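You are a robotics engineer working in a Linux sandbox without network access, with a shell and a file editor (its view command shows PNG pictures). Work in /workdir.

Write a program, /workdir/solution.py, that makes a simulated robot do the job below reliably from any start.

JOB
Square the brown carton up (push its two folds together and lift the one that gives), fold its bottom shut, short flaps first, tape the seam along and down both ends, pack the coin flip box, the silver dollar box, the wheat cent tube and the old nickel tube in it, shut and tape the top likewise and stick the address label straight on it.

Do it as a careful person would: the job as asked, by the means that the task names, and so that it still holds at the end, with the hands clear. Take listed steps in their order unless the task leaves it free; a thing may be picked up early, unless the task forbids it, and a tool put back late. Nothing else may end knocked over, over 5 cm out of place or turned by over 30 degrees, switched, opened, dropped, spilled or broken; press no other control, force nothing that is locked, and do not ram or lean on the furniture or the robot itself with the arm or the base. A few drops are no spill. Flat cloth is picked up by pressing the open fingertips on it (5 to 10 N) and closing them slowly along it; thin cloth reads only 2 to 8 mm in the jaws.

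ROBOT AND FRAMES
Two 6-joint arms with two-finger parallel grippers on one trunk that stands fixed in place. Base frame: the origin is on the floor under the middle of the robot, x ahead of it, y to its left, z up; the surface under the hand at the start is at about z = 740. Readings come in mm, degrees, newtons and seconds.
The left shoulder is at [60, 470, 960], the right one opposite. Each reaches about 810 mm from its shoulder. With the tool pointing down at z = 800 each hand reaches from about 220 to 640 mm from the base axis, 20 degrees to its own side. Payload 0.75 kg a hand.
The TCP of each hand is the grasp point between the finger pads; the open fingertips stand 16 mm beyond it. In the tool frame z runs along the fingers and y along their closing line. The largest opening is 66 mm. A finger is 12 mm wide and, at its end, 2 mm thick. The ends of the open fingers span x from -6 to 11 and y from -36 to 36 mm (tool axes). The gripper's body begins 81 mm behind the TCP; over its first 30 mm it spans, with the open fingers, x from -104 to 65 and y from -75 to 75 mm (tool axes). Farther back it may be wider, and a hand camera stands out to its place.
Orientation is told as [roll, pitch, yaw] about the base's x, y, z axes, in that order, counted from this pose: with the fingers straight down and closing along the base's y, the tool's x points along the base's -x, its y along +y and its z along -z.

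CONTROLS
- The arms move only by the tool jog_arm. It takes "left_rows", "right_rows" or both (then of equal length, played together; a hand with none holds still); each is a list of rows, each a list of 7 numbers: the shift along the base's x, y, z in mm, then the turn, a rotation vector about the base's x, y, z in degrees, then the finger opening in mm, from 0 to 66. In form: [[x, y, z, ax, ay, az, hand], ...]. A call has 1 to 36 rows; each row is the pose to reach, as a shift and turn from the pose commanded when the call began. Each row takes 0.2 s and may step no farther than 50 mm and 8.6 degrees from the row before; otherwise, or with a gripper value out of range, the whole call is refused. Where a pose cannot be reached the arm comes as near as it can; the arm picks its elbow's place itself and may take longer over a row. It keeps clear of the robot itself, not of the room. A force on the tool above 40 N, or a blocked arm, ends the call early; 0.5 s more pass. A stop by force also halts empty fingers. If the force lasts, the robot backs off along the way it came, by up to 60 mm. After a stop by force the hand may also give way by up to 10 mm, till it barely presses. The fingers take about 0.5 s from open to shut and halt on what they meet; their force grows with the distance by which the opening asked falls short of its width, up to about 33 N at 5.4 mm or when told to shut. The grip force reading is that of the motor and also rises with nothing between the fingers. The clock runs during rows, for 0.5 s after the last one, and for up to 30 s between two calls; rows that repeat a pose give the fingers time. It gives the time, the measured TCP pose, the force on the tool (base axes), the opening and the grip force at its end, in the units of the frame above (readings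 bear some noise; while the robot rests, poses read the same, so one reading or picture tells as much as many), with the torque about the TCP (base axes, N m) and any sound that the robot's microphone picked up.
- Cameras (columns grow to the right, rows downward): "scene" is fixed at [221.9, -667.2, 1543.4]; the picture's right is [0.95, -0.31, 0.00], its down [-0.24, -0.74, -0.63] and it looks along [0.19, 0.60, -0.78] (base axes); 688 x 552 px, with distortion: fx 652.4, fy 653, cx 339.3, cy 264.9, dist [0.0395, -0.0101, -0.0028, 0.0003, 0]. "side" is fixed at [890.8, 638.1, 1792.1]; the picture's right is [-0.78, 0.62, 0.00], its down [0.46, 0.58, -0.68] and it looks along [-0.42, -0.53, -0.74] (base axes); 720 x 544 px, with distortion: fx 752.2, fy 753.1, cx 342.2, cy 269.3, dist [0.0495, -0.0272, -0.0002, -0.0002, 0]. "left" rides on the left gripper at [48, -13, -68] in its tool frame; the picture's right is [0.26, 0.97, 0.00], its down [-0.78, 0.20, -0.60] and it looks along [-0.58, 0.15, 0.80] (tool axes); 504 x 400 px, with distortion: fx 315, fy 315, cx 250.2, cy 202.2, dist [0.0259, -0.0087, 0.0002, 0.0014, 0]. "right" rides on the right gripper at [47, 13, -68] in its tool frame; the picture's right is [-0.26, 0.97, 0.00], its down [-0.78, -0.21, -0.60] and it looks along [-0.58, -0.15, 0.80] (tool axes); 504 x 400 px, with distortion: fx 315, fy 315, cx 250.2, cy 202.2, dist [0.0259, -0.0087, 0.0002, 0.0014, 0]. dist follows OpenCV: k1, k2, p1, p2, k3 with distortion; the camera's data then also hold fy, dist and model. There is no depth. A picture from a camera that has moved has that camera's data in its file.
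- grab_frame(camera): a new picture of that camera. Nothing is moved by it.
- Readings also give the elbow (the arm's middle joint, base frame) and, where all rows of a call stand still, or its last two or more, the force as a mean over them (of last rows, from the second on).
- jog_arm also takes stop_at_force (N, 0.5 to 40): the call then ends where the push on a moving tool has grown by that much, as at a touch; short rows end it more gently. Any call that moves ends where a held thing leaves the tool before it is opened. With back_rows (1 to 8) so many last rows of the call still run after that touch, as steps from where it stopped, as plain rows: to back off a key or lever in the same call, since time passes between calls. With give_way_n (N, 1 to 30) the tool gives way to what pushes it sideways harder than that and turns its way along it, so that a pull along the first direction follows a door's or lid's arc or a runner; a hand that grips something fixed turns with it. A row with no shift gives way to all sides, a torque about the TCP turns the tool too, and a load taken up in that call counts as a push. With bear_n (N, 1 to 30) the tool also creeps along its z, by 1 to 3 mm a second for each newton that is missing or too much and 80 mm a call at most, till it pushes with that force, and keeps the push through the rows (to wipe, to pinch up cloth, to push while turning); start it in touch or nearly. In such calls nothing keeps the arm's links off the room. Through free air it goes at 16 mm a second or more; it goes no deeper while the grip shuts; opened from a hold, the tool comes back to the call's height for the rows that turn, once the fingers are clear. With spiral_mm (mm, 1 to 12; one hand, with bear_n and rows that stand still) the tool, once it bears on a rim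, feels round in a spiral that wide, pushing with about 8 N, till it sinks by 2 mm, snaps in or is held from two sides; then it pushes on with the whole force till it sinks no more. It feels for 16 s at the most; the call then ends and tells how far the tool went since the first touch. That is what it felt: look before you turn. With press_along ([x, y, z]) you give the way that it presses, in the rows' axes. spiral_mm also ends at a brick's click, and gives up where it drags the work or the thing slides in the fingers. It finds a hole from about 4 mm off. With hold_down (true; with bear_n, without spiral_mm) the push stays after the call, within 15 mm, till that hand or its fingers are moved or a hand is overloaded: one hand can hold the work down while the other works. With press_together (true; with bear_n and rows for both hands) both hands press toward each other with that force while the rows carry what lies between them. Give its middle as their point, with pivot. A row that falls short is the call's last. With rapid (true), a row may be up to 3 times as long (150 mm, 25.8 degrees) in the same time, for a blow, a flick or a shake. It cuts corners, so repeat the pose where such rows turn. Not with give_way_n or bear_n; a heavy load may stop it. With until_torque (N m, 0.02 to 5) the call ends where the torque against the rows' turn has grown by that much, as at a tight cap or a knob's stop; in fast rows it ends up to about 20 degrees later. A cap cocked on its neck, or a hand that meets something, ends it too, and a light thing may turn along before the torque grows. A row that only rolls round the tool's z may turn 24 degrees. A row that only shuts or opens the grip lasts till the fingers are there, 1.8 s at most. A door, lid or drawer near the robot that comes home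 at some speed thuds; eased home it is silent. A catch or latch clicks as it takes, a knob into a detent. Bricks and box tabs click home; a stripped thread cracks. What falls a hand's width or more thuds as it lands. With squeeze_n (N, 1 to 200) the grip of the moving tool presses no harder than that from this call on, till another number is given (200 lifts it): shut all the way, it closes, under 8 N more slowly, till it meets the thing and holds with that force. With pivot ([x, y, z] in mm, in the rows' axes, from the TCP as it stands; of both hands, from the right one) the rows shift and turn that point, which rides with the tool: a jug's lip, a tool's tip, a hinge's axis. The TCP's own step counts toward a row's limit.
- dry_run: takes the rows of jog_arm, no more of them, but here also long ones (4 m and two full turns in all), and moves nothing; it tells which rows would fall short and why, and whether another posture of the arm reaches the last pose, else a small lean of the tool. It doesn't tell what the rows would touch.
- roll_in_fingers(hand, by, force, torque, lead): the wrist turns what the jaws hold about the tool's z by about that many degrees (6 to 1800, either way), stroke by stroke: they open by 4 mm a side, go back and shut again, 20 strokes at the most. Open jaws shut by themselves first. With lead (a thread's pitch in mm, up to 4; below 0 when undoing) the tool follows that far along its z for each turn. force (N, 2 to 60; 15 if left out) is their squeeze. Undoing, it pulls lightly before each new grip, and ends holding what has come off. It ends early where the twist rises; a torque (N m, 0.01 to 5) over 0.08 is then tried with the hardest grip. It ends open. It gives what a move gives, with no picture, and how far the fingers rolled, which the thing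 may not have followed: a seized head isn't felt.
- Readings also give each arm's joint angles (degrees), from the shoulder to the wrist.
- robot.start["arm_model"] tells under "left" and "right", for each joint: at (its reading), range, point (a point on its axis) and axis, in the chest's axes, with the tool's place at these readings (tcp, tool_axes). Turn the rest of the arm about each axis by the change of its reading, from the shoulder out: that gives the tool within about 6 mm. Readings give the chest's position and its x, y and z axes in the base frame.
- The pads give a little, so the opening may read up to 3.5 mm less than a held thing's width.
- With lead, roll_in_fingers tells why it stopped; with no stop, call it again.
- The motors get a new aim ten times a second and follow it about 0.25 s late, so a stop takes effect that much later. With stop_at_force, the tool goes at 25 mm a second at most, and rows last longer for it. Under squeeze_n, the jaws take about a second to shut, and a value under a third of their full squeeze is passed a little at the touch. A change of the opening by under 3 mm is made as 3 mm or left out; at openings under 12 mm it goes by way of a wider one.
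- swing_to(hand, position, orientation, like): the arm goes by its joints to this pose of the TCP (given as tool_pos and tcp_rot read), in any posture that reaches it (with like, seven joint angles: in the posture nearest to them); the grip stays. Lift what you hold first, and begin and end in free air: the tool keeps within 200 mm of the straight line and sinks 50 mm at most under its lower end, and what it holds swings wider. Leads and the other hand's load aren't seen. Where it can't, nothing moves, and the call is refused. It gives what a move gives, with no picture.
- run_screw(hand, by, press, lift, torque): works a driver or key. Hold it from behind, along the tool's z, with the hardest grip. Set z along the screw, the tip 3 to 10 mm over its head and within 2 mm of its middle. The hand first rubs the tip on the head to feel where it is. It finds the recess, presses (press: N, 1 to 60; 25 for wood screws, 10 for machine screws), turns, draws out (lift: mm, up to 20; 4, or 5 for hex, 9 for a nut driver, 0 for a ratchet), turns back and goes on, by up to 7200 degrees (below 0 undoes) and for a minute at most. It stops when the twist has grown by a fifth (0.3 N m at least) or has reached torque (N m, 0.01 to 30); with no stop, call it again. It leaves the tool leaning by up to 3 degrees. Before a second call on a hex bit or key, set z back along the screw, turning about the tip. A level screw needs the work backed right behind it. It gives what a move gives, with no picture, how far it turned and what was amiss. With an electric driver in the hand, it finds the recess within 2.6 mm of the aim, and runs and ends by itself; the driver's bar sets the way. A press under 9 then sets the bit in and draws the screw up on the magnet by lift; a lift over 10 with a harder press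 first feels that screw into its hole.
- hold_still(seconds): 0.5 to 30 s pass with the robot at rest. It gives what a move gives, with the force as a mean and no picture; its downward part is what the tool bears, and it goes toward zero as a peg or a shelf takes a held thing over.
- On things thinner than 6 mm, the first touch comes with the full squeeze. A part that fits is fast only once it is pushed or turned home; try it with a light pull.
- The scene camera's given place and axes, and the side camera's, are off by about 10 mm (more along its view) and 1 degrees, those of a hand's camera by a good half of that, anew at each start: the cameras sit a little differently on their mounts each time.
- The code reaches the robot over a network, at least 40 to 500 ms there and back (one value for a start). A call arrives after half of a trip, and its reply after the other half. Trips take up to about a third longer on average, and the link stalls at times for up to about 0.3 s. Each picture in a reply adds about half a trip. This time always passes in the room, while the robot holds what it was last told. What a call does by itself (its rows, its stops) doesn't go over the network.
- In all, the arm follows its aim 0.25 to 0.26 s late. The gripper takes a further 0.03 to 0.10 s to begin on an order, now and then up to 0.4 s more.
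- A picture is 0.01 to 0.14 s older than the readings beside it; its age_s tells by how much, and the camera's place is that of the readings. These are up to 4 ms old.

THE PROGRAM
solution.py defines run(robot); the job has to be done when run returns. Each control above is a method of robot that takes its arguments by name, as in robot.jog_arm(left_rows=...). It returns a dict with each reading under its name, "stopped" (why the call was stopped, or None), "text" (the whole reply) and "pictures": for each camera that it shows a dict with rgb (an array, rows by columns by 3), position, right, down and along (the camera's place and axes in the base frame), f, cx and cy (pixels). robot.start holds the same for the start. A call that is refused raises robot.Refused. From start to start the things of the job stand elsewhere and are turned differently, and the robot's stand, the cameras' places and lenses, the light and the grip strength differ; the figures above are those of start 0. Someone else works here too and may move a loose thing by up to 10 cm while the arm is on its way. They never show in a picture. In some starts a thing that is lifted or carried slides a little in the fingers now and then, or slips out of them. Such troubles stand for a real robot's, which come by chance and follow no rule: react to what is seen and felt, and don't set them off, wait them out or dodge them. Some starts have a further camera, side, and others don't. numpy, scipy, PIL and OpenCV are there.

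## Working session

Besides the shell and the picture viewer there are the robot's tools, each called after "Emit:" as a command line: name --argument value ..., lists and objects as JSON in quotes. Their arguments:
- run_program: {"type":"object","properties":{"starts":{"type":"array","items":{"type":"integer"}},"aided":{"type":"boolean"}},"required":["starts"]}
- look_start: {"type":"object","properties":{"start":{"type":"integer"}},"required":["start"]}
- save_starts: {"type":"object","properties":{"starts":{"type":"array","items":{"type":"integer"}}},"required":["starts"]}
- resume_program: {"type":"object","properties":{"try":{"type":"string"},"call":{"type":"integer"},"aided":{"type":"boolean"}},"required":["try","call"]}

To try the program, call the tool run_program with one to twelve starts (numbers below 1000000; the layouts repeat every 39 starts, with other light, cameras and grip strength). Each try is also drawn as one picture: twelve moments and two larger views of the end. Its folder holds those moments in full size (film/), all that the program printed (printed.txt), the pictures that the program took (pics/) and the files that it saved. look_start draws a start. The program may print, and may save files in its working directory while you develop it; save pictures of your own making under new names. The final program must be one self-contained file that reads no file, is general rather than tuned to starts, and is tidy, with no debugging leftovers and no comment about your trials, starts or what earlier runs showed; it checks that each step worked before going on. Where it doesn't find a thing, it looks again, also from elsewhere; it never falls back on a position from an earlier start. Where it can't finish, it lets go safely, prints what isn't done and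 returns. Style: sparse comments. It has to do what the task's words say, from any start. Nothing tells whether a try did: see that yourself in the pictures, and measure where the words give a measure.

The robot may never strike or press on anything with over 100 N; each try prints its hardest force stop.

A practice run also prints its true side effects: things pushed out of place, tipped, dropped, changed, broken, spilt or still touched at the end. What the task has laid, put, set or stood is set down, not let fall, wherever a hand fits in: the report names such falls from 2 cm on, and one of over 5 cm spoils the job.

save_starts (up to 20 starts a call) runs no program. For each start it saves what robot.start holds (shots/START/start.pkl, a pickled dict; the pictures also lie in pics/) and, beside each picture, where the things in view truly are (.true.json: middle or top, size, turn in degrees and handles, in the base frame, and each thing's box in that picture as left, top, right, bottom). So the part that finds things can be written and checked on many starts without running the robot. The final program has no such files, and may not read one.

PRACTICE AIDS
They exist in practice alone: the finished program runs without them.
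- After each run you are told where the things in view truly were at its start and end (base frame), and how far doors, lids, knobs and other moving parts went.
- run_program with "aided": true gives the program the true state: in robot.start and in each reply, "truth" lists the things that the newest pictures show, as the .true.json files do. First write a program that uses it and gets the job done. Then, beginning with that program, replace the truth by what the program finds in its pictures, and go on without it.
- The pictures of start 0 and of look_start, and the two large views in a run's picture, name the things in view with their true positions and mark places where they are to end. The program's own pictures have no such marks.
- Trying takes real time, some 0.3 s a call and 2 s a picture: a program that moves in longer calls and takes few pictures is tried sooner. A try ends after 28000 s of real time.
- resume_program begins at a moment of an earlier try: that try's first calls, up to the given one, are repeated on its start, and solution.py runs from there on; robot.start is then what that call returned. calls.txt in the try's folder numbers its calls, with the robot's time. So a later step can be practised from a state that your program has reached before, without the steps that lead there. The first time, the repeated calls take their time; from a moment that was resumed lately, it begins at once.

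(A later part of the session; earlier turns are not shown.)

```bash
cd /workdir && cat src/f_job.py
```

```text
# ---------------------------------------------------------------- finding things

SURVEY = {
    'left': ((-43, -27, 137, -70, 31, 95), (-20, 28, 82, -64, 74, 41), (-2, 30, 80, -59, 74, 63),
             (-4, 18, 71, -65, 62, -85), (-7, -21, 107, -46, 89, -43), (-58, 17, 93, 68, 52, -57),
             (-61, -3, 121, 37, 72, -8), (-58, 5, 89, 50, 60, 118), (-55, 7, 92, 45, 29, 127)),
    'right': ((47, 20, 85, -39, 86, 30), (61, 18, 78, -37, 96, 37), (0, 20, 66, 35, 87, 52),
              (-14, -15, 105, 0, 100, 0), (27, 14, 90, -29, 25, -85), (-3, 28, 81, 67, 90, -40),
              (-28, -6, 120, 25, 100, -33), (3, -33, 142, 61, 46, -101))}

# A thing's shape, the lowest and highest x, y and azimuth to try, the steps between, the least match, and its size.
Sought = namedtuple('Sought', 'shape low high step least size', defaults=[()])
SOUGHT = {'table edge': Sought(lying(TABLE_EDGE), (100, 0, -8), (400, 0, 8), (4, 1, .5), 15),
          'leaflet': Sought(lying(LEAFLET), (480, -520, -40), (860, 150, 40), (12, 16, 4), 20),
          'carton': Sought(lying(FLAT), (280, -460, -140), (660, 60, -40), (10, 10, 4), 7),
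          'gun': Sought(lying(GUN, 769), (180, -820, -70), (660, -250, 100), (14, 14, 10), 15),
          'feeder': Sought(lying(FEEDER), (400, -120, -70), (780, 420, 70), (10, 10, 10), 15),
          'board': Sought(lying(BOARD), (230, -80, 0), (600, 460, 172), (14, 14, 8), 10)}
FALLEN = {name: [Sought(lying(part), (180, -330, 0, 745), (640, 500, 340, 745), (12, 12, 20, 4), 14, size)
                 for size, part in faces(*GOODS[name])] for name in GOODS}
SOUGHT.update({name: ways[0]._replace(low=(180, -180, 0, 745), high=(640, 500, 160, 745)) for name, ways in FALLEN.items()})


class Finder(Planner):
    def __init__(self, robot):
        super().__init__(robot)
        self.fixed_cameras = [name for name in robot.start['pictures'] if name not in ('left', 'right')]
        self.fixes, self.woods = {}, {}
        self.fallen = set()
        self.sleeve = self.box = None
        self.quarters = 0  # turns that the carton has made since its bottom was taped

    def picture(self, name):
        return self.corrected(View(name, self.call('grab_frame', camera=name)['pictures'][name], self))

    def corrected(self, view):
        view.eye, view.axes = view.placed(self.fixes.get(view.name, np.zeros(12)))
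        view.wood = self.woods.get(view.name, view.wood)
        return view

    def pictures(self, *arms):
        return [self.picture(name) for name in [arm.name for arm in arms] + self.fixed_cameras]

    def survey(self):
        """Shows the table to the cameras from many sides, calibrates arms and cameras by it and finds the things."""
        self.things['unseen'] = [block(vec(600, 0, TABLE), 0, (800, 1800, 100))]
        self.put('leaflet', vec(560, -200, 0))
        self.things['leaflet'] = [b._replace(half=b.half + 240 * Y) for b in self.things['leaflet']]
        for arm in self.arms:
            self.swing(arm, arm.goal + vec(0, -2, 1, 0, 0, 0))
        self.park()
        views = self.pictures(*self.arms)
        for arm in self.arms:
            for posture in SURVEY[arm.name]:
                self.travel(arm, vec(*posture), rest=2)
                views.append(self.picture(arm.name))
            views += self.pictures()
            self.park(arm)
        tracks = feature_tracks(views)
        self.calibrate(views, tracks)
        tops = []
        for name, height in (('feeder', 815), ('coin flip box', 788), ('silver dollar box', 774)):
            found = self.seek(name, views)
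            tops += [level(found.pose, height)] * int(found.match > SOUGHT[name].least)
        self.calibrate(views, tracks, tops)
        for arm in self.arms:
            arm.offset = self.fixes[arm.name][:6]
            arm.goal = arm.goal + arm.offset
        missing = [name for name in SOUGHT if not self.recognise(name, views)]
        for name in missing:
            self.locate(name, near=False)
        del self.things['unseen']

    def calibrate(self, views, tracks, tops=()):
        self.fixes = calibrate(views, tracks, tops)
        if 'left' not in self.fixes or 'right' not in self.fixes:
            raise Failed('a hand camera could not be calibrated')
        table = lattice(range(350, 600, 10), range(-600, 300, 10), [TABLE])
        for name in {view.name for view in views}:
            own = [self.corrected(view) for view in views if view.name == name]
            self.woods[name] = np.median(np.vstack([v.rgb[v.pixels(table)][v.clear[v.pixels(table)] > 0] for v in own]), 0)
        for view in views:
            self.corrected(view).cache = {key: view.cache[key] for key in view.cache if not isinstance(key, tuple)}

    def seek(self, name, views, reach=None):
        found = []
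        for shape, low, high, step, _, size in FALLEN[name] if name in self.fallen else [SOUGHT[name]]:
            low, high, step = np.array([low, high, step], float)
            if reach:
                low[:2], high[:2] = self.places[name][:2] - reach, self.places[name][:2] + reach
            best = search(views, shape, lattice(*map(np.arange, low, high + step / 2, step)), 0.6 * step)
            found.append(best._replace(pose=np.r_[best.pose, size]))
        return max(found, key=lambda f: f.match)

    def recognise(self, name, views, reach=None):
        found = self.seek(name, views, reach)
        if found.match < SOUGHT[name].least or name in GOODS and not shows(views, name, top_of(found.pose)):
            return False
        self.put(name, found.pose)
        return True

    def view_from(self, arm, target, turn=0, distance=380, dip=52):
        """A picture of a point by a hand's camera, from the side of its own shoulder or turned from there."""
        facing = azimuth_of(target - arm.shoulder) + turn

        def way(choice):
            return looking(arm, target, distance + choice[2], facing + choice[0], choice[1])

        def parts(choice):
            yield self.ease(arm, [way(choice)], ignore=(), fingers=True, held=arm.held)
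            yield self.room(arm, arm.solve(*way(choice)[:2])[None], arm.width)[0] / 30 if slack(arm.solve(*way(choice)[:2])) > 0 else -1

        choice, ease = cheapest(lattice(range(-40, 41, 10), dip + vec(-17, -7, 3, 13), (0, 60, 120)), parts,
                                lambda c: abs(c[0]) / 100 + abs(c[1] - dip) / 100 + c[2] / 400)
        if ease <= 0:
            return []
        if abs(arm.solve(*way(choice)[:2]) - arm.goal).max() > 12 or not arm.idle:
            arm.width = arm.width if len(arm.held) else OPEN
            self.travel(arm, way(choice), rest=2)
        arm.idle = True
        return [self.picture(arm.name)]

    def looks(self, target, arms, distance=380, right_turn=0):
        """Views of a point, more and from further sides each time that they are asked for."""
        views = []
        for turns, farther in (((-22, 22), 0), ((50, -50), 100), ((0, 75), 200)):
            for arm in arms:
                for turn in turns[len(arms) - 1:]:
                    views += self.view_from(arm, target, turn * arm.side + right_turn * (arm is self.right),
                                            distance + farther + 150 * (arm is not arms[-1]))
            views += self.pictures()
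            yield views

    def locate(self, name, near=True):
        sought = SOUGHT[name]
        target = level(self.places[name] if near else np.mean([sought.low, sought.high], 0), TABLE + 20)
        arm = self.left if target[1] > 0 else self.right
        for i, views in enumerate(self.looks(target, [arm], 420)):
            if self.recognise(name, views, 130 if near and i == 0 else None):
                return self.places[name]
        raise Failed(f'the {name} is not to be seen')

    def still_there(self, name, *arms):
        """Looks from where the hands are, and tells whether a thing lies where it was seen last."""
        before = self.places[name]
        if not self.recognise(name, self.pictures(*arms), 130):
            self.locate(name)
            return False
        now = self.places[name]
        return norm(now[:2] - before[:2]) < 12 and abs(wrap(now[2] - before[2], 90 if name in GOODS else 360)) < 8

    def see_carton(self, stands=False):
        """Finds the carton as it lies, flat or opened, and tells instead whether it stands, if that may be."""
        middle = level(self.sleeve, TABLE + 75)
        self.things['carton'] = [block(level(middle, TABLE), self.sleeve[2], (330, 250, 160))]
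        if stands:
            self.things['carton'].append(block(level(self.place, TABLE), 0, (330, 330, 250)))
        for i, views in enumerate(self.looks(middle, self.arms, 430)):
            shifts = np.arange(-50 - 50 * i, 51 + 50 * i, 10)
            found = search(views, sleeve, self.sleeve * (1, 1, 1, 0) + lattice(
                shifts, shifts, range(-12 - 8 * i, 13 + 8 * i, 4), range(2, 125, 6)), (6, 6, 2.5, 4))
            upright = stands and fit_box(views, upright_flaps(self.place, UPSIDE_DOWN), 140, False)
            if upright and upright.match > max(found.match, LEAST_MATCH):
                self.note_box(upright.pose, UPSIDE_DOWN)
                return
            if found.pose[3] < 6 and self.recognise('carton', views):
                return self.note_flat()
            if found.match > LEAST_MATCH:
                x, y, azimuth, shear = self.sleeve = found.pose
                centre = vec(x, y, TABLE) + 75 * cos(shear) * heading(azimuth)
                self.places['carton'] = np.r_[(vec(x, y, 0) + 75 * heading(azimuth))[:2], azimuth]
                self.things['carton'] = [block(centre, azimuth, (224 + 150 * abs(cos(shear)), 246, 4 + 150 * sin(shear)))]
                return
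        raise Failed('the carton is not to be seen')

    def note_flat(self):
        pose = self.places['carton']
        self.sleeve = np.r_[(level(pose) - 75 * heading(pose[2]))[:2], pose[2], 0]

    def note_box(self, pose, height):
        self.box = Box(pose, height)
        self.things['carton'] = [self.box.block]

    def see_gun(self):
        """How the gun sits in the right hand, as the left hand on the seam sees it."""
        found = search([self.picture('left'), self.picture('scene')], held_gun(*self.right.pose),
                       lattice(range(-35, 26, 5), range(10, 66, 2)), (3, 1.2))
        say('  gun in hand', found.pose, found.match)
        return found

    def see_box(self, expected, arms=None, taped=False):
        """The standing carton, sought round the place where it should be and with the flaps that it should have."""
        self.things['carton'] = [expected.block]
        for i, views in enumerate(self.looks(expected.at(0, 0, -10), arms or self.arms, right_turn=62 * taped)):
            for reach in (40, 130)[i > 0:]:
                found = fit_box(views, expected, reach, taped)
                if found.match > LEAST_MATCH + 3 * (reach == 40) - i:
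                    self.note_box(found.pose, expected.height)
                    return views
        raise Failed('the carton is not to be seen')

    def see_roll(self):
        """Finds the carton with its bottom taped, on whichever side it rests."""
        middle = level(self.box.rim, TABLE + 100)
        self.things['carton'] = [block(level(middle, TABLE), self.box.azimuth, (250, 250, 175))]
        grid = self.box.pose[:3] + lattice(range(-130, 131, 10), range(-130, 131, 10), range(-40, 41, 5))
        for views in self.looks(middle, self.arms, 420):
            found = [search(views, rolled(quarters), grid, (6, 6, 3), keep=2) for quarters in range(4)]
            second, best = np.argsort([f.score for f in found])[-2:]
            if found[best].match > 11 and found[best].score > 1.4 * found[second].score:
                self.quarters, box = best, upright_flaps(found[best].pose, UPRIGHT)
                if best == 2:
                    return self.note_box(fit_box(views, box, 10, False).pose, UPRIGHT)
                return self.note_box(shut(box).pose, UPSIDE_DOWN)
        raise Failed('the carton is not to be seen')

    def check_box(self, *arms, taped=False):
        """Raises if the cameras, from where they are, see the carton elsewhere than before."""
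        found = fit_box(self.pictures(*arms), self.box, 120, taped)
        say('  check box', found.pose, found.match)
        if found.match > LEAST_MATCH and norm((found.pose - self.box.pose)[:3] * (1, 1, 2)) > 12:
            self.note_box(found.pose, self.box.height)
            raise Failed('the carton has been moved')

    def tape_shares(self):
        """Looks at the shut carton, and tells how much of the right end, the seam and the left end is taped."""
        views = self.see_box(shut(self.box), taped=True)
        box, shares = self.box, []
        for points, normal in (([box.at(-112, 0, -d) for d in (12, 17, 22, 27)], -box.along),
                               ([box.at(a, 0, 2) for a in range(-100, 101, 10)], Z),
                               ([box.at(112, 0, -d) for d in (12, 17, 22, 27)], box.along)):
            tint = tape_tint(views, box, np.array(points), normal)
            say('  tape', (100 * tint).round())
            shares.append(np.mean(~(tint < 0.12)))
        return shares

    def seen_inside(self, name):
        """Whether the right hand, from above the open carton, sees a good's colour in it."""
        views = self.view_from(self.right, self.box.at(0, 0, -90), dip=80)
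        for view in views:
            view.wood = 0.6 * view.wood
        return shows(views, name, self.box.rim + lattice(range(-66, 67, 3), range(-99, 100, 3), [0]) @ about(2, self.box.azimuth - 90).T)

    def label_on_feeder(self):
        pose = self.places['feeder']
        spots = level(pose, TABLE + 75) + lattice((-10, 15, 40), (-34, 34), [0]) @ about(2, pose[2]).T
        white = [view.colour('white', 1)[view.pixels(spots)].mean() for view in self.pictures(self.left)]
        say('  label on feeder', white)
        return max(white) > 30

    def see_label(self):
        """Where the label lies on the carton (along, across and turn), or None unless it lies flat."""
        views, box = self.see_box(self.box, taped=True), self.box
        found = search(views, lying(LABEL, box.height + 3), np.r_[box.pose[:3]] + lattice(
            range(-70, 71, 7), range(-70, 71, 7), range(-40, 41, 8)), (4, 4, 4))
        off = level(found.pose - box.pose[:3])
        say('  label', off @ box.along, off @ box.across, found.pose[2] - box.azimuth, found.match)
        return vec(off @ box.along, off @ box.across, found.pose[2] - box.azimuth) if found.match > 35 else None


LEAST_MATCH = 13


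def top_of(pose):
    """Points all over the top of a good."""
    x, y, z = pose[4:]
    return level(pose, pose[3]) + lattice(np.arange(-x / 2, x / 2, 3), np.arange(-y / 2, y / 2, 3), [z]) @ about(2, pose[2]).T


def shows(views, name, points):
    """Whether a good's own colour is seen at some of these points."""
    say('  shows', name, [np.sum(view.colour(GOODS[name][0], 1)[view.pixels(points)] > 25) for view in views]) if len(views) == 1 else 0
    return any(np.sum(view.colour(GOODS[name][0], 1)[view.pixels(points)] > 25) >= 6 for view in views)


def fit_box(views, expected, reach, taped):
    shape, loose = standing(expected.height, taped), vec(1, 1, 1, 1, *[not taped] * 4)
    shifts = np.arange(-reach, reach + 1, 10)
    grid = expected.pose + lattice(shifts, shifts, np.arange(-reach, reach + 1, 10) / 2, *[[0]] * 5)
    pose = search(views, shape, grid, vec(6, 6, 3, 3, 4, 4, 4, 4) * loose, keep=2).pose
    for i in () if taped else range(4, 8):
        scan = np.tile(pose, (64, 1))
        scan[:, i] = np.linspace(-30, 159, 64)
        pose = scan[scores(views, shape, scan, 2).argmax()]
    return search(views, shape, pose[None], vec(2, 2, 1, 1.5, 2, 2, 2, 2) * loose, keep=1)


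def tape_tint(views, box, points, normal):
    """How much the carton's colour at points of the seam differs from that beside them; nan where unseen."""
    tint = np.full(len(points), np.nan)
    for view in views:
        rows, columns = view.pixels(points[:, None] + vec(-14, -8, 8, 14, -44, -38, 38, 44)[:, None] * box.across)
        colour = np.log(cv2.GaussianBlur(view.rgb, (0, 0), 0.8)[rows, columns] + 10.0)
        seen = view.clear[rows, columns].all(1) & (unit(view.eye - points) @ normal > 0.3)
        change = np.median(colour[:, :4], 1) - np.median(colour[:, 4:], 1)
        tint = np.fmax(tint, np.where(seen & (change[:, 0] > -0.3), norm(change), np.nan))
    return tint
```

```bash
cd /workdir && sed -n 1,330p src/g_job.py
```

```text
# ---------------------------------------------------------------- the job

class Job(Finder):
    def __init__(self, robot):
        super().__init__(robot)
        self.place = self.gun_home = None
        self.taken = {}  # for each arm: what it holds, the way to put that back, and its weight
        self.twist = 0  # of the label in the fingers
        self.doubts = []

    def approach(self, arm, way):
        """Goes through free air to a pose, and has its opening on arrival."""
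        self.travel(arm, way)
        self.move(arm, way._replace(push=NONE))

    def lift(self, *arms, by=80):
        self.move_both({arm: [shifted(arm.way, by * Z, push=NONE)] for arm in arms})

    def back_off(self, *arms):
        """Takes the hands off whatever they touch, and brings the commands back in step with the arms."""
        for arm in arms or self.arms:
            if arm.idle:
                continue
            with suppress(Failed):
                if not len(arm.held):
                    self.grip(arm, max(arm.width, min(OPEN, arm.opening + 14)), squeeze_n=200)
            for away in (60 * Z - 30 * arm.way.R[:, 2], 50 * Z, -40 * arm.way.R[:, 2]):
                with suppress(Failed):
                    self.move(arm, shifted(arm.way, away, push=NONE))
                    break
            with suppress(Failed):
                self.swing(arm, arm.goal)
            arm.idle = not len(arm.held)
        for arm in arms or self.arms:
            with suppress(Failed):
                if arm.idle and not len(arm.held):
                    self.park(arm)
                    self.grip(arm, OPEN)
                    arm.idle = True

    def attempt(self, step, *arguments, tries=3, arms=(), then=None):
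        """Tries a step until it comes off; after a failure the arms back off, and then something else may be done."""
        for count in range(1, tries + 1):
            try:
                if count > 1 and then:
                    then()
                return step(*arguments)
            except Failed as trouble:
                say('  TROUBLE', step.__name__, trouble)
                if count == tries:
                    raise
                self.back_off(*arms)

    def hold(self, arm, name, way, balls, weight):
        arm.held, arm.grasped = balls, arm.opening
        self.taken[arm] = name, way, weight
        self.things.pop(name, None)

    def set_down(self, arm, pose=None, way=None):
        """Sets what a hand holds down with a pose, or where it was taken from."""
        name, back, weight = self.taken[arm]
        if name == 'gun':
            return self.lay_gun()
        way = way or back
        self.travel(arm, shifted(way, 90 * Z))
        self.move(arm, shifted(way, 22 * Z, width=0, push=weight), rest=0)
        self.move(arm, shifted(way, Z, width=0), step=8, rest=2)
        arm.held = NOTHING
        if name in self.places:
            self.put(name, self.places[name] if pose is None else pose)
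        self.grip(arm, way.width)
        self.lift(arm, by=95)

    def let_go(self):
        self.back_off()
        for arm in self.arms:
            with suppress(Failed):
                if len(arm.held):
                    self.set_down(arm)
                self.park(arm)

    def pinch(self, arm, ways, least=1.2, most=6):
        self.approach(arm, ways[0])
        if ways[1:-1]:
            self.move(arm, *ways[1:-1])
        self.settle(arm)
        self.move(arm, ways[-1], step=15)
        if not least < self.grip(arm, 0) < most:
            self.move(arm, *ways[::-1])
            raise Failed('the flap is not between the fingers')

    # ------------------------------------------------------------ squaring

    def slide_sheet(self):
        """Draws the flat carton under the right fingertips to where both hands reach its folds."""
        for _ in range(4):
            pose = self.places['carton']
            shift = level(self.squaring_place(pose, self.place)[0] - pose)
            if not shift.any():
                return
            point = level(pose, TABLE + 12) + 50 * heading(pose[2])
            ways = dragging_ways(point, shift, azimuth_of(point - self.right.shoulder), 8)
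            self.approach(self.right, ways[0])
            if self.sleeve[3]:
                self.move(self.right, *ways[1:], step=12)
                self.sleeve[:2] += shift[:2]
                self.see_carton()
                continue
            if self.still_there('carton', self.right):
                self.move(self.right, *ways[1:], step=12)
                self.locate('carton')
            self.note_flat()

    def open_sheet(self):
        """Pushes the two folds together until the right one rises, and lifts that one on."""
        left, right = self.arms
        if self.sleeve[3] < 25:
            self.slide_sheet()
        pose = self.places['carton']
        lean, a = self.squaring(pose)[0], heading(pose[2])
        axes = {left: leaning(*lean), right: leaning(pose[2] + 180, 20)}

        def beside(up, press=0):
            return {arm: [touch(level(self.places['carton'], TABLE + up) + out * a, axes[arm], 0, -press * Z)]
                    for arm, out in ((left, -195), (right, 199))}

        for arm, ways in beside(90).items():
            self.approach(arm, ways[0])
        if not self.sleeve[3] and not self.still_there('carton', left, right):
            raise Failed('the flat carton has been moved')
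        pose = self.places['carton']
        self.move_both(beside(20))
        self.move_both(beside(4), step=8)
        self.move_both(beside(3, 6), rest=2)
        fold = level(pose, right.tip[2] + 2.5) + 185 * a
        self.move(right, *[touch(fold + out * a + up * Z, axes[right], 0, -push * a)
                           for out, up, push in ((12, 2, 0), (4, 0, 0), (-12, 0, 2))], step=5)
        crease = right.tip - 150 * a - 5 * Z
        runs = opening_ways(left.way.p + left.way.R @ TIP, crease, pose[2], lean)
        self.move_both({arm: run[:6] for arm, run in zip(self.arms, runs)}, step=10)
        say('  opened', right.tip - crease, left.tip - (left.way.p + left.way.R @ TIP))
        if norm(right.pose[0] - right.way.p) > 20:
            self.move_both({arm: run[4::-1] for arm, run in zip(self.arms, runs)}, step=12)
            raise Failed('neither fold gives')
        runs = opening_ways(left.tip, crease, pose[2], lean)
        self.move_both({arm: run[6:14] for arm, run in zip(self.arms, runs)}, step=12, rest=5)
        self.move_both({arm: run[14:] for arm, run in zip(self.arms, runs)}, step=12)
        self.sleeve = np.r_[(crease - 110 * a)[:2], pose[2], 90]
        self.see_carton()

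    def stand_up(self):
        right, box = self.right, upright_flaps(self.place, UPSIDE_DOWN)
        self.park(self.left)
        reach, carry = standing_ways(self.sleeve, box, self.standing_up(self.sleeve, self.place)[0])
        self.pinch(right, reach)
        self.move(right, *carry[:-1], step=15, turn=4)
        self.move(right, carry[-1], step=8)
        self.grip(right, 40)
        self.lift(right)
        self.see_box(box)

    def square_up(self):
        def go_on():
            if not self.box and self.sleeve[3] < 70:
                self.open_sheet()
                if self.sleeve[3] < 70:
                    raise Failed('the carton does not stay square')
            if not self.box:
                self.stand_up()

        self.place = self.work_place()[0]
        self.note_flat()
        self.attempt(go_on, tries=7, then=lambda: self.see_carton(stands=self.sleeve[3] >= 70))

    # ------------------------------------------------------------ closing

    def shift_box(self):
        """Carries the open carton by its near flap back to the work place."""
        box, goal = self.box, Box(np.r_[self.place, self.box.pose[3:]], self.box.height)
        start, end = (Way(b.near.hinge + 55 * b.near.out(box.near.angle), pointing(-b.near.out(box.near.angle), b.across), 40)
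                      for b in (box, goal))
        self.pinch(self.right, [shifted(start, 70 * Z), start])
        self.move(self.right, shifted(start, 10 * Z, width=0, push=0.9 * Z), shifted(end, 10 * Z, width=0, push=0.9 * Z),
                  end._replace(width=0), step=10, turn=4)
        self.grip(self.right, 40)
        self.lift(self.right)
        self.see_box(goal)

    def drag_box(self):
        """Draws the taped carton back to the work place under the right fingertips, if it stands far from it."""
        for _ in range(3):
            shift = level(self.place - self.box.pose[:3])
            if norm(shift) < 30:
                return
            point = self.box.at(0, 0, 2) - 25 * unit(shift)
            ways = dragging_ways(point, shift, azimuth_of(point - self.right.shoulder), 14)
            self.approach(self.right, ways[0])
            self.move(self.right, *ways[1:], step=12)
            self.see_box(Box(self.box.pose + np.r_[shift, [0] * 5], self.box.height), taped=True)

    def bent(self, flap, angle):
        """The carton as it should be with one flap at a new angle."""
        pose = self.box.pose.copy()
        pose[4 + ('left', 'right', 'near', 'far').index(flap)] = angle
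        return Box(pose, self.box.height)

    def fold_short_flap(self, name):
        """A skewed carton would jam the flap, so the left hand first holds it while the right one sets it square."""
        left, right, box = self.left, self.right, self.box
        hold = [shifted(way, 10 * Z) for way in near_flap_ways(box)[0]] if name == 'right' and abs(box.shear - 90) > 7 else None
        if hold:
            self.pinch(left, hold)
        self.pinch(right, short_fold_ways(box, getattr(box, name))[0])
        if hold:
            self.box = box = box.sheared(90)
            self.move(right, short_fold_ways(box, box.right)[0][1]._replace(width=0), step=6, turn=3)
            self.move(left, hold[1], hold[1], *hold[::-1])
        self.move(right, *short_fold_ways(box, getattr(box, name))[1], step=12)
        self.see_box(self.bent(name, 70))

    def crease_short_flap(self, name):
        straddle, squeeze, release = crease_ways(self.box, getattr(self.box, name))
        self.approach(self.right, straddle[0])
        self.move(self.right, *straddle[1:], step=15)
        with suppress(Failed):
            self.move(self.right, *squeeze, rest=20, squeeze_n=12)
        self.move(self.right, *release, step=15, squeeze_n=200)
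        self.see_box(self.bent(name, 90))

    def out_of_place(self):
        off = self.box.pose[:3] - self.place
        planned = min(self.closing_eases(upright_flaps(self.place, self.box.height)))
        return norm(off * (1, 1, 2)) > 10 and min(self.closing_eases(self.box)) < min(0.3, planned - 0.1)

    def shut_short_flaps(self):
        for _ in range(7):
            if self.out_of_place():
                self.shift_box()
            name = 'right' if self.box.right.angle < max(42, self.box.left.angle) else 'left'
            angle = getattr(self.box, name).angle
            if angle > 74:
                return
            (self.fold_short_flap if angle < 42 else self.crease_short_flap)(name)
        if min(self.box.pose[4:6]) < 45:
            raise Failed('the short flaps do not stay down')

    def shut_long_flaps(self):
        """Ends with the left hand holding both long flaps down."""
        left, right, box = self.left, self.right, self.box
        pinch, bend, meet, release, press = near_flap_ways(box)
        self.park(right)
        self.pinch(left, pinch)
        self.move(left, *bend, rest=2)
        self.approach(right, meet[0])
        self.move(right, *meet[1:], rest=2)
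        self.move(left, *release)
        self.move(right, *press, rest=2)
        pinch, bend = far_flap_ways(box)
        self.pinch(left, pinch)
        self.move(left, *bend, rest=2)
        self.lift(right, by=100)
        self.grip(right, OPEN)
        self.see_box(shut(box), [right])
        if min(self.box.pose[6:]) < 72:
            raise Failed('a long flap stands open')

    def hold_seam(self):
        hold = far_flap_ways(self.box)[1][-1]
        self.approach(self.left, shifted(hold, 70 * Z))
        self.move(self.left, shifted(hold, 10 * Z, push=NONE), hold, step=15, rest=2)

    def look_again(self):
        self.see_box(self.box)

    # ------------------------------------------------------------ taping

    def take_gun(self):
        right = self.right
        self.approach(right, shifted(self.gun_ways(self.places['gun'])[0], 130 * Z))
        if not self.still_there('gun', right):
            self.gun_home = self.places['gun']
            raise Failed('the tape gun has been moved')
        if self.gun_home is None:
            self.gun_home = self.places['gun']
        way, lifting = self.gun_ways(self.places['gun'])
        self.move(right, shifted(way, 50 * Z), way, rest=2)
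        self.settle(right)
        if abs(self.grip(right, 0, squeeze_n=11) - 22.5) > 4:
            self.move(right, way, shifted(way, 130 * Z), squeeze_n=200)
            raise Failed('the tape gun is not between the fingers')
        self.hold(right, 'gun', way, gun_balls(DIPPED), GUN_WEIGHT)
        self.move(right, *lifting[:-1], step=12, rest=2)
        self.grip(right, 0, squeeze_n=200)
        self.move(right, lifting[-1]._replace(push=GUN_WEIGHT), step=15, rest=0)
        self.travel(right, GUN_READY)

    def lay_gun(self):
        right, (way, lifting) = self.right, self.gun_ways(self.gun_home)
        self.travel(right, GUN_READY)
        self.travel(right, lifting[-1])
        self.move(right, *lifting[-2::-1], step=15, rest=2)
        right.held = NOTHING
        self.put('gun', self.gun_home)
        self.move(right, way, way, way, shifted(way, 130 * Z), rest=2)

    def put_gun_back(self):
        """Lays the gun where it belongs, from the hand or from wherever it has fallen."""
        right, home = self.right, self.gun_home
        if 'gun' not in self.things and not len(right.held):
            self.places['gun'] = np.r_[right.pose[0][:2], home[2]]
            self.locate('gun')
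        for _ in range(3):
            if len(right.held):
                self.lay_gun()
                self.still_there('gun', right)
            off = self.places['gun'] - home
            if norm(off[:2]) < 25 and abs(wrap(off[2])) < 18:
                return
            self.take_gun()
        self.lay_gun()

    def run_tape(self, grip, first_strip):
        left, right, box = self.left, self.right, self.box
        start, first, second, cut, away = self.taping(box, grip)
        self.move(right, *start, rest=2)
        self.heard = ''
        self.move(right, *first, step=6, turn=3, rest=2)
        say('  heard', self.heard.count('rip'), self.heard.count('snap'))
        if first_strip and self.heard.count('rip') < 3:
            raise Failed('the tape does not take')
```

```bash
cd /workdir && sed -n 330,580p src/g_job.py; cat tools/full.sh tools/res.sh tools/o.sh tools/build.py
```

```text
            raise Failed('the tape does not take')
        self.move(left, *self.side_hold(box, left.way), step=12, rest=2)
        self.move(right, *second, step=6, turn=3, rest=2)
        say('  heard', self.heard.count('rip'), self.heard.count('snap'))
        self.move(right, *cut, step=6, turn=3, rest=2)
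        say('  heard', self.heard.count('rip'), self.heard.count('snap'))
        self.move(right, *away, step=18)

    def present_gun(self):
        """Fetches the gun to the right end of the seam, and tells how it sits in the hand."""
        if 'gun' not in self.things:
            self.put_gun_back()
        self.take_gun()
        self.approach(self.right, tape_ways(self.box, DIPPED)[0][0])
        found = self.see_gun()
        if found.match < 12 or not (-22 < found.pose[0] < 18 and abs(found.pose[1] - GUN_DIP) < 12):
            raise Failed('the tape gun sits askew in the fingers')
        return gun_grip(found.pose)

    def tape(self, first_strip):
        """Lays a strip over the seam that the left hand holds, and tells whether tape was heard to run off."""
        left, right = self.arms
        grip = self.attempt(self.present_gun, tries=6, arms=[right])
        try:
            self.run_tape(grip, first_strip)
        except Failed as trouble:
            say('  TROUBLE', trouble)
            self.back_off(right)
        laid = self.heard.count('rip') >= 3
        self.move(left, left.way._replace(push=NONE), shifted(left.way, 60 * Z + 20 * self.box.along, width=OPEN, push=NONE))
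        left.idle = True
        self.attempt(self.put_gun_back, arms=[right])
        return laid

    def close(self):
        """Shuts the flaps and tapes them, over again where the tape has gaps."""
        self.attempt(self.shut_short_flaps, tries=4, then=self.look_again)
        held = False
        for _ in range(4):
            self.attempt(self.hold_seam if held else self.shut_long_flaps, tries=4, then=self.look_again)
            shares = self.tape_shares() if self.tape(not held) or held else (0, 0, 0)
            if min(shares) > 0.7 and shares[1] > 0.9:
                return
            held = shares[1] > 0.3
            if not held:
                self.look_again()
        if not held:
            raise Failed('the tape does not hold the flaps')
        self.doubts.append('the tape may have gaps')

    def flip(self):
        if self.quarters == 2:
            return
        if self.quarters == 0:
            self.drag_box()
        goal = upright_flaps(self.place, UPSIDE_DOWN)
        runs = {arm: here[:5] + there[5:] for arm, here, there
                in zip(self.arms, flip_ways(self.box, self.quarters), flip_ways(goal, self.quarters))}
        for arm, run in runs.items():
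            self.approach(arm, run[0])
        self.move_both({arm: run[1:2] for arm, run in runs.items()})
        self.move_both({arm: run[2:] for arm, run in runs.items()}, step=9)
        self.move_both({arm: [arm.way._replace(width=OPEN)] for arm in self.arms}, rest=2)
        self.see_roll()
        if self.quarters != 2:
            raise Failed('the carton has not turned over')

    def turn_over(self):
        self.attempt(self.flip, tries=5, then=self.see_roll)

    # ------------------------------------------------------------ packing

    def take_good(self, arm, name):
        choice = self.grasp(arm, name, self.places[name])[0]
        self.approach(arm, shifted(good_grasp(self.places[name], *choice), 100 * Z))
        if not self.still_there(name, arm):
            raise Failed(f'the {name} has been moved')
        pose = self.places[name]
        period = 90 if abs(pose[4] - pose[5]) < 3 else 180
        way = good_grasp(pose, choice[0] + wrap(pose[2] - choice[0], period), choice[1])
        self.move(arm, shifted(way, 40 * Z), way, step=15, rest=2)
        self.settle(arm)
        if abs(self.grip(arm, 0) - pose[5] + 1) > 3.5:
            self.move(arm, way, shifted(way, 100 * Z))
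            self.still_there(name, arm)
            raise Failed(f'the {name} is not between the fingers')
        middle = level(pose, pose[3] + pose[6] / 2)
        self.hold(arm, name, way, np.array([np.r_[(middle + s * heading(pose[2]) - way.p) @ way.R, pose[5] * 0.6]
                                            for s in (pose[4] - pose[5]) * vec(-.5, 0, .5)]), Z)
        self.move(arm, shifted(way, 90 * Z, width=0, push=Z))

    def hand_over(self, name):
        """The left hand sets a good down where the right one reaches it."""
        left = self.left
        if not len(left.held):
            self.take_good(left, name)
        tilt = np.arccos(min(1, -self.taken[left][1].R[2, 2])) / DEG
        pose = self.handover_place(name, tilt)[0]
        self.set_down(left, pose, good_grasp(pose, *self.grasp(left, name, pose, [tilt])[0]))
        left.idle = True

    def over_carton(self, way):
        return shifted(way, (TABLE + 225 - way.p[2]) * Z)

    def lower_in(self, name, along, base):
        right, size = self.right, self.places[name][4:]
        way = packing_way(self.box, size, along, base)
        self.travel(right, self.over_carton(way), rest=1)
        self.check_box()
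        self.move(right, self.over_carton(way), shifted(way, 30 * Z))
        self.move(right, way, step=10, rest=2)
        right.held = NOTHING
        self.grip(right, min(OPEN, size[1] + 9))
        self.move(right, self.over_carton(way)._replace(width=None, push=NONE), rest=2)

    def strayed(self, name):
        """Whether a good that has left the hand lies outside the carton."""
        if self.seen_inside(name):
            return False
        self.fallen.add(name)
        try:
            self.locate(name)
        except Failed:
            self.doubts.append(f'the {name} is not to be seen in the carton')
            return False
        if self.gaps(level(self.places[name], TABLE + 20)[None], [n for n in self.things if n != 'carton']) > 0:
            return True
        del self.things[name]
        return False

    def pack_good(self, name, along, base):
        left, right = self.arms
        if name not in self.things and not len(left.held) and not len(right.held) and not self.strayed(name):
            return
        try:
            if not len(right.held):
                eases = [self.grasp(arm, name, self.places[name])[1] for arm in self.arms]
                if len(left.held) or eases[1] < np.clip(eases[0], 0.05, 0.5):
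                    right.idle = True
                    self.hand_over(name)
                self.take_good(right, name)
            self.lower_in(name, along, base)
        except Slipped:
            self.places[name][:2] = (left if right.idle else right).pose[0][:2]
            raise
        if not self.seen_inside(name):
            raise Failed(f'the {name} is not seen in the carton')

    def make_ready(self):
        self.look_again()
        if self.out_of_place():
            for arm in self.arms:
                if len(arm.held):
                    self.set_down(arm)
            self.shift_box()

    def pack(self):
        if self.out_of_place():
            self.attempt(self.shift_box, then=self.look_again)
        tubes, flip_box, dollar_box = list(GOODS)[:2], 'coin flip box', 'silver dollar box'
        for name, along in zip(tubes + [flip_box], (-48, 48, 0)):
            self.attempt(self.pack_good, name, along, 0, tries=7, then=self.make_ready)
        self.attempt(self.pack_good, dollar_box, 0, self.places[flip_box][6], tries=7, then=self.make_ready)
        self.grip(self.right, OPEN)
        self.see_box(self.box)

    # ------------------------------------------------------------ labelling

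    def take_label(self):
        left, self.twist = self.left, self.peeling()
        self.approach(left, peeling_ways(self.places['feeder'], self.twist)[0][0])
        if not self.still_there('feeder', left):
            raise Failed('the label feeder has been moved')
        _, reach, pinch, peel = peeling_ways(self.places['feeder'], self.twist)
        self.move(left, *reach, step=12, rest=2)
        self.move(left, *pinch, rest=3)
        self.move(left, *peel, step=6, rest=3)
        if self.label_on_feeder():
            raise Failed('the label has stayed on the feeder')
        self.hold(left, 'label', reach[-1], np.array([(0, -30, 55, 40)]), NONE)

    def dab(self, alongs, across):
        self.approach(self.right, shifted(dab_ways(self.box, alongs[0], across)[0], 50 * Z))
        for along in alongs:
            ways = dab_ways(self.box, along, across)
            self.move(self.right, *ways, step=15, rest=2)
            self.move(self.right, ways[0], rest=0)
        self.lift(self.right)

    def lay_label(self):
        """The left hand lays the label down, and lets go of it once the right one holds its far end."""
        if not len(self.left.held):
            return
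        self.drag_box()
        left, right, box = self.left, self.right, self.box
        ways = labelling_ways(box, self.labelling(box, self.twist)[0], self.twist)
        self.park(right)
        self.travel(left, ways[0], rest=3)
        self.check_box(right, taped=True)
        self.move(left, *ways[1:5], step=5, rest=2)
        left.held = NOTHING
        dab = dab_ways(box, -38, LABEL_ACROSS)
        self.approach(right, shifted(dab[0], 80 * Z))
        self.move(right, *dab, step=12, rest=2)
        self.move(left, ways[5], rest=2)
        self.move(left, *ways[6:], step=6)
        self.move(right, dab[0])

    def label(self):
        self.park(self.right)
        self.attempt(self.take_label, tries=4, arms=[self.left])
        self.attempt(self.lay_label, then=lambda: self.see_box(self.box, [self.right], taped=True))
        place = vec(0, LABEL_ACROSS, 0)
        for alongs in ((-15, 8, 28, 48), (-48, -24, 0, 24, 48)):
            self.park(self.left)
            self.attempt(self.dab, place[0] + vec(*alongs), place[1])
            self.move_both({arm: [arm.way._replace(width=OPEN)] for arm in self.arms})
            seen = self.see_label()
            if seen is not None and norm(seen[:2] - place[:2]) < 12:
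                break
            place = place if seen is None else seen
        if seen is None or abs(seen[2]) > 8:
            raise Failed('the label does not lie flat and straight on the carton')

    def steps(self):
        return [('finding the things', self.survey), ('squaring the carton up', self.square_up),
                ('shutting and taping the bottom', self.close), ('turning the carton over', self.turn_over),
                ('packing the goods', self.pack), ('shutting and taping the top', self.close),
                ('sticking the label on', self.label), ('clearing the hands', self.park)]


def run(robot):
    job = Job(robot)
    steps = job.steps()
    for i, (_, step) in enumerate(steps):
        try:
            step()
        except Failed as trouble:
            job.let_go()
            print(f'Stopped, as {trouble}. Not done:', ', '.join(words for words, _ in steps[i:]))
            break
    for doubt in job.doubts:
        print(f'Not confirmed: {doubt}')
cd /workdir; python3 tools/build.py
cat > solution.py <<X
import sys; sys.path.insert(0,'/workdir/dev')
from dev import *
def run(robot):
    j=Dev(robot); ${3:-pass}; j.go(${1:-0},${2:-99})
X
# res.sh run state first last [python]
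cd /workdir; python3 tools/build.py
cat > solution.py <<X
import sys; sys.path.insert(0,'/workdir/dev')
from dev import *
def run(robot):
    j=resume(robot,'$1','$2'); ${5:-pass}; j.go($3,$4)
X
for d in /workdir/runs/$1_*; do echo "--- $d"; tail -n ${2:-200} $d/out.txt | tr -s ' ' | cut -c1-200; done
import glob
src='\n\n'.join(open(f).read() for f in sorted(glob.glob('/workdir/src/[a-z]_*.py')))
open('/workdir/dev/sol.py','w').write(src); print(len(src.split('\n')),'lines')
```

```bash
cd /workdir && python3 tools/build.py && cat tools/fake.py && cat dev/dev.py && timeout 500 python3 tools/fake.py 2 2>&1 | tail -30
```

```text
2295 lines
"""runs the job's logic without the simulator: the arms go where they are told, and things are where they should be"""
import sys,inspect,traceback; sys.path.insert(0,'/workdir/dev')
import os; os.chdir('/tmp')
from dev import *
import sol
L=pickle.load(open('/workdir/dev/layouts.pkl','rb'))
class F(Job):
    def __init__(s,n,seed=0):
        super().__init__(Fake(n)); s.n=n; s.rows={}; s.pics=0; s.calls=0; s.rng=np.random.default_rng(seed+n); s.log=[]; s.tight={}
    def where(s):
        return [f.function for f in inspect.stack(0) if f.filename.endswith('sol.py')]
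    def call(s,control,**k):
        s.calls+=1; w=s.where()
        key='look' if 'view_from' in w else 'park' if 'park' in w else 'travel' if 'travel' in w else 'work'
        s.rows[key]=s.rows.get(key,0)+len(k.get('left_rows') or k.get('right_rows') or ())*.2+.7
        if 'rows' in ''.join(k): s.heard+='rip '*4
        return dict(stopped=None,text='')
    def check(s,reply,arms): pass
    def play(s,steps,rest=0,**k):
        w=s.where()
        for a,run in steps.items():
            q=np.array([r[0] for r in run])
            ig=('table',) if 'travel' in w else ('table','carton','board')+('gun','feeder')*('open_sheet' not in w)+tuple(GOODS)*('take_good' in w or 'set_down' in w)
            if 'carton' in s.things or 1:
                r=s.room(a,q,a.width,ig,alone=True).min(); o=s.apart(a,q).min() if len(steps)==1 else 99
                name=next((f for f in w if f not in('play','move','move_both','travel','approach','grip','lift','settle')),'park')
                if r<-3:
                    name+='>'+min((k for k in s.things if k not in ig),key=lambda k:s.room(a,q,a.width,[x for x in s.things if x!=k],alone=True).min())[:7]
                pass
                if r<-3: s.tight[name+'.'+a.name[0]+'T'*('travel' in w)]=min(round(r),s.tight.get(name+'.'+a.name[0]+'T'*('travel' in w),0))
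                if o<0: s.tight[name+'.arms']=min(round(o),s.tight.get(name+'.arms',0))
        super().play(steps,rest,**k)
        for a in steps: a.read=a.goal-a.offset; a.opening=a.width
    def swing(s,a,q): super().swing(a,q); a.read=a.goal
    def grip(s,a,width,**k):
        super().grip(a,width,**k); f=inspect.stack(0)[1]
        if width==0: a.opening={'pinch':2.4,'take_gun':22}.get(f.function) or f.frame.f_locals['pose'][5]-1
        return a.opening
    def picture(s,name): s.pics+=1
    def survey(s):
        for k,v in L[s.n].items():
            if k=='carton': v=np.r_[(level(v)+75*heading(v[2]))[:2],v[2]]
            s.put('table edge' if k=='edge' else k,np.r_[v,GOODS[k][1]] if k in GOODS else v)
        for a in s.arms: a.read=a.goal=PARKED[a.name]; a.rest_here()
    def recognise(s,name,views,reach=None):
        if name=='carton' and 'locate' in s.where(): s.put(name,s.squaring_place(s.places[name],s.place)[0])
        s.put(name,s.places[name]); return True
    def squaring(s,pose): r=super().squaring(pose); s.lean=(np.array(r[0])-(pose[2],0,0)).round(),round(float(r[1]),2); return r
    def see_gun(s): s.pics+=2; return Found(vec(-6,50),1,20)
    def see_roll(s):
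        next(s.looks(level(s.box.rim,TABLE+100),s.arms,420)); s.quarters=2; s.note_box(np.r_[s.place+s.rng.normal(size=3)*(5,5,3),90,0,0,0,0],UPRIGHT)
    def seen_inside(s,name):
        assert s.view_from(s.right,s.box.at(0,0,-90),dip=80); return True
    def label_on_feeder(s): s.pics+=3; return False
    def see_label(s): s.see_box(s.box,taped=True); return vec(0,-24,0)
    def tape_shares(s): s.see_box(shut(s.box),taped=True); return 1,1,1
def fit_box(views,e,reach,taped):
    w=J.where(); pose=e.pose.copy()
    if 'stand_up' in w or 'flip' in w: pose[:3]+=J.rng.normal(size=3)*(5,5,3)
    return Found(pose,1,25)
sol.fit_box=fit_box
sol.search=lambda views,shape,grid,*a,**k: Found(np.r_[J.sleeve[:3],88],1,25)
for n in map(int,sys.argv[1:]) if sys.argv[1:] else range(39):
    J=F(n); sol.say=lambda *a: J.log.append(' '.join(map(str,a))+' @'+'/'.join(f'{f.name}:{f.lineno}' for f in traceback.extract_tb(sys.exc_info()[2])[1:3] or traceback.extract_tb(sys.exc_info()[2]))) if 'TROUBLE' in a[0] else 0; t=time.time(); end='ok'
    try:
        for w,step in J.steps(): step()
    except Failed as e: end=f'FAILED {w}: {e}'
    except Exception: end=traceback.format_exc()
    print(n,end,round(sum(J.rows.values())),J.place,J.twist,J.lean,J.tight,*dict.fromkeys(J.log),flush=True)
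"""development harness: logging, saving and resuming"""
import sys,pickle,os,time,cv2,numpy as np
sys.path.insert(0,'/workdir/dev')
import sol
from sol import *
np.set_printoptions(precision=1,suppress=True,linewidth=170)
OUT=open('out.txt','a',buffering=1)
def say(*a,**k): print(*a,file=OUT,**k)
sol.say=say
def pack(v):
    d=dict(v.__dict__); d['cache']={}; d['rgb']=cv2.imencode('.png',v.rgb)[1]; d['arm']=v.arm and v.arm.name; d['postures']={a.name:x for a,x in v.postures.items()}; return d
def unpack(d,arms):
    v=View.__new__(View); v.__dict__.update(d); v.rgb=cv2.imdecode(d['rgb'],1); A={a.name:a for a in arms}; v.arm=A.get(d['arm']); v.postures={A[n]:x for n,x in d['postures'].items()}; v.cache={}; return v
class Dev(Job):
    n=0; t=0; truth={}; times={}
    def __init__(s,robot):
        super().__init__(robot); s.truth={}; s.shots=[]; s.cases=[]; s.note(robot.start)
    def note(s,r):
        for t in r.get('truth') or []: s.truth[t['name']]=dict(t,n=s.n)
        s.t=r.get('t',s.t)
    def call(s,control,**k):
        s.n+=1
        t0,t1=time.time(),s.t
        try: r=super().call(control,**k)
        except Exception as e: say(f'#{s.n} EXC',control,e); s.n-=0; raise
        s.note(r); s.reply=r
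        s.times[control]=s.times.get(control,0)+vec(1,time.time()-t0,s.t-t1,len(k.get('left_rows') or k.get('right_rows') or ())*.2)
        if 'left_tool_pos' in r: s.last={k:v for k,v in r.items() if k not in('pictures','truth')}
        for a in s.arms:
            if norm(vec(*r.get(a.name+'_contact_force',[0])))>29 and control!='grab_frame': say(f'#{s.n} F{a.name[0]}%.0f'%norm(vec(*r[a.name+'_contact_force'])),end=' ')
        if r.get('stopped'): say(f'#{s.n} STOP',r['stopped'][:150])
        x=[l for l in r.get('text','').split('\n') if l and not l.startswith(('left_','right_','t:','chest','left joints','right joints','stopped','stops so far','heard'))]
        if x and control!='grab_frame': say(f'#{s.n} TEXT',*[l[:200] for l in x])
        if s.watch and control!='grab_frame': s.peek(*[a for a in s.arms if a.name+'_rows' in k])
        return r
    def check(s,reply,arms):
        with open('rests.pkl','ab') as f:
            for a in arms: pickle.dump(dict(n=s.n,arm=a.name,goal=a.goal,sense=a.sense,push=a.push,sent=a.sent,read=a.read,offset=a.offset,held=len(a.held),rows=reply.get('heard'),err=a.pose[0]-a.way.p),f)
        super().check(reply,arms)
    def move(s,arm,*ways,**k):
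        super().move(arm,*ways,**k)
        if k.get('turn')==3 and len(arm.held) and ways[-1].push[:2].any() and len(ways)<12: say('  at left wall err',(arm.pose[0]-arm.way.p)@about(2,s.box.azimuth),s.n)
    watch=()
    def peek(s,*arms):
        n=s.n; T={}
        for c in s.watch:
            r=s.call('grab_frame',camera=c); T.update({t['name']:t for t in r.get('truth') or []})
            cv2.imwrite(f'w_{n:04d}_{c}.jpg',r['pictures'][c]['rgb'][...,::-1])
        c=T.get('brown carton')
        say(f'#{n}',*[f"{a.name[0]} {a.pose[0]} w{a.opening:.1f} F{vec(*s.last[a.name+'_contact_force'])}" for a in arms],c and (c['centre'],c['yaw'],c['tilt']),' '.join(''.join(w[0] for w in k.split()[2:-1])+'%.0f'%t['now'] for k,t in T.items() if k.endswith(('flap','wall'))))
    def picture(s,name):
        v=super().picture(name); v.n=s.n; v.truth=s.reply.get('truth'); s.shots.append(pack(v)); return v
    def state(s): return {k:v for k,v in s.__dict__.items() if k not in('robot','shots','reply','views') and not callable(v)}
    def fresh(s,views): return {t['name']:t for v in views for t in v.truth or []}
    def recognise(s,name,views,reach=None):
        t0=time.time(); seek=s.seek; got=[]; s.seek=lambda *a:got.append(seek(*a)) or got[0]
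        try: ok=super().recognise(name,views,reach)
        finally: del s.seek
        f=got[0]; tr=true_pose(name,s.fresh(views)); e=''
        if tr is not None: e=f.pose[:len(tr)]-tr; e[2]=wrap(e[2],90 if 'dollar' in name else 180 if name in GOODS or name=='board' else 360)
        s.cases.append(('thing',name,[v.n for v in views],f,tr))
        say(f'#{s.n} {name}',f.pose,'m%.0f'%f.match,'err',e,'' if ok else 'MISSED'); return ok
    def see_box(s,expected,arms=None,**k):
        n=s.n
        try: V=super().see_box(expected,arms,**k)
        except Failed: say(f'#{s.n} box MISSED',sol.LAST.pose,'m%.0f'%sol.LAST.match,s.truth.get('brown carton')); raise
        finally: s.cases.append(('box',expected,[v['n'] for v in s.shots if v['n']>n],k))
        say(f'#{s.n} box',s.box.pose,'m%.0f'%sol.LAST.match,box_error(s.box,s.fresh(V))); return V
    def see_roll(s):
        n=s.n
        try: super().see_roll()
        finally: say(f'#{s.n} roll',s.quarters,s.box.pose,'m%.0f'%sol.LAST.match,box_error(s.box,{k:t for k,t in s.truth.items() if t['n']>n}))
    def see_carton(s,**k):
        n=s.n; near=s.sleeve
        try: return super().see_carton(**k)
        finally:
            s.cases.append(('sleeve',near,[v['n'] for v in s.shots if v['n']>n])); T={k:t for k,t in s.truth.items() if t['n']>n}
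            say(f'#{s.n} sleeve',s.sleeve,'true m%.0f'%sol.LAST.match,*[(T[k]['centre'],T[k]['yaw'],T[k]['tilt']) for k in T if k=='brown carton'],*[T[k]['now'] for k in T if k.endswith('wall')])
    def go(s,first=0,last=99):
        try:
            for i,(_,step) in enumerate(s.steps()):
                if first<=i<=last:
                    t0=time.time(); step(); s.save(str(i)); say(f'== {i} {step.__name__} done, real {time.time()-t0:.0f}')
        except Exception:
            import traceback; say(traceback.format_exc()[-700:])
        finally: s.dump(); say('doubts',s.doubts,'times',{k:np.round(v).tolist() for k,v in s.times.items()})
    def save(s,name):
        pickle.dump(s.state(),open(f'st_{name}.pkl','wb')); say('SAVED',name,'call',s.n,'t',s.t,end=' ') 
    def grip(s,arm,width,**k):
        r=super().grip(arm,width,**k)
        if width==0 and r>6: say(f'  grip {arm.name[0]} {r:.1f} {s.last[arm.name+"_finger_force"]}N',end=' ')
        return r
    def see_gun(s):
        f=super().see_gun(); t=s.truth.get('red tape gun'); say('   true gun tilt',t and (t['tilt'],s.n-t['n'])); return f
    def dump(s): pickle.dump((s.state(),s.shots),open('log.pkl','wb'))
def load(run):
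    st,shots=pickle.load(open(run+'/log.pkl','rb')); j=Dev.__new__(Dev); j.__dict__.update(st)
    views=[unpack(d,j.arms) for d in shots]
    for v in views: j.corrected(v)
    return j,views
class Fake:
    """stands in for the robot: goes where it is told"""
    Refused=RuntimeError
    def __init__(s,n): s.start=pickle.load(open(f'/workdir/shots/{n}/start.pkl','rb'))
def resume(robot,run,name):
    j=Dev.__new__(Dev); j.__dict__.update(pickle.load(open(f'/workdir/runs/{run}/st_{name}.pkl','rb'))); j.robot=robot; j.shots=[]; j.cases=[]; j.note(robot.start); j.reply=robot.start
    for a in j.arms: a.take(robot.start); a.__dict__.setdefault('trim',np.zeros(6)); a.__dict__.setdefault('idle',True); a.__dict__.setdefault('in_step',True)
    return j
def true_flat(j):
    T={k:t for k,t in j.truth.items() if t['n']==j.n}
    if 'brown carton' in T: t=T['brown carton']; return vec(*t['centre'][:2],t['yaw'])
    t=T['brown carton back wall']; c=np.array(t['centre']); a=unit(level(np.array(t['pivot'])-c)); return vec(*(c-150*a)[:2],azimuth_of(a))

_search=sol.search
def search_(*a,**k): sol.LAST=_search(*a,**k); return sol.LAST
sol.search=search_
def true_pose(name,T):
    def tr(n,d=0,dyaw=0,key='centre'):
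        if n in T: t=T[n]; return vec(*(np.reshape(t[key],-1)+d*heading(t['yaw']+dyaw))[:2],t['yaw']+dyaw)
    if name in GOODS: return np.r_[tr(name,0,90*('tube' in name)),T[name]['foot_top_z'][0]] if name in T else None
    return {'carton':lambda:tr('brown carton',75),'gun':lambda:tr('red tape gun',key='handles'),'feeder':lambda:tr('address label',0,90),'board':lambda:tr('goods board'),'leaflet':lambda:tr('carton leaflet',-95,90)}.get(name,lambda:None)()
def box_error(b,T):
    o={}
    for k,t in T.items():
        if k.endswith(('bottom' if b.height>UPRIGHT else 'top')+' flap'):
            n=min(('left','right','near','far'),key=lambda n:norm(getattr(b,n).hinge-t['pivot'])); f=getattr(b,n); d=f.hinge-t['pivot']
            o[n]=f"{n[0]}{t['now']:.0f}({d@b.along:.0f},{d@b.across:.0f},{d[2]:.0f})"
    return 'true '+' '.join(o[n] for n in('left','right','near','far') if n in o)
2 FAILED squaring the carton up: the right arm cannot follow that line 266 [ 443. -186.  127.] 0 (array([ 45.,  24., -90.]), 0.73) {'pinch>room.r': -24, 'back_off>room.r': -24}   TROUBLE go_on the left arm cannot follow that line @go_on:1887/open_sheet:1868   TROUBLE go_on the right arm cannot follow that line @go_on:1891/stand_up:1878
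```

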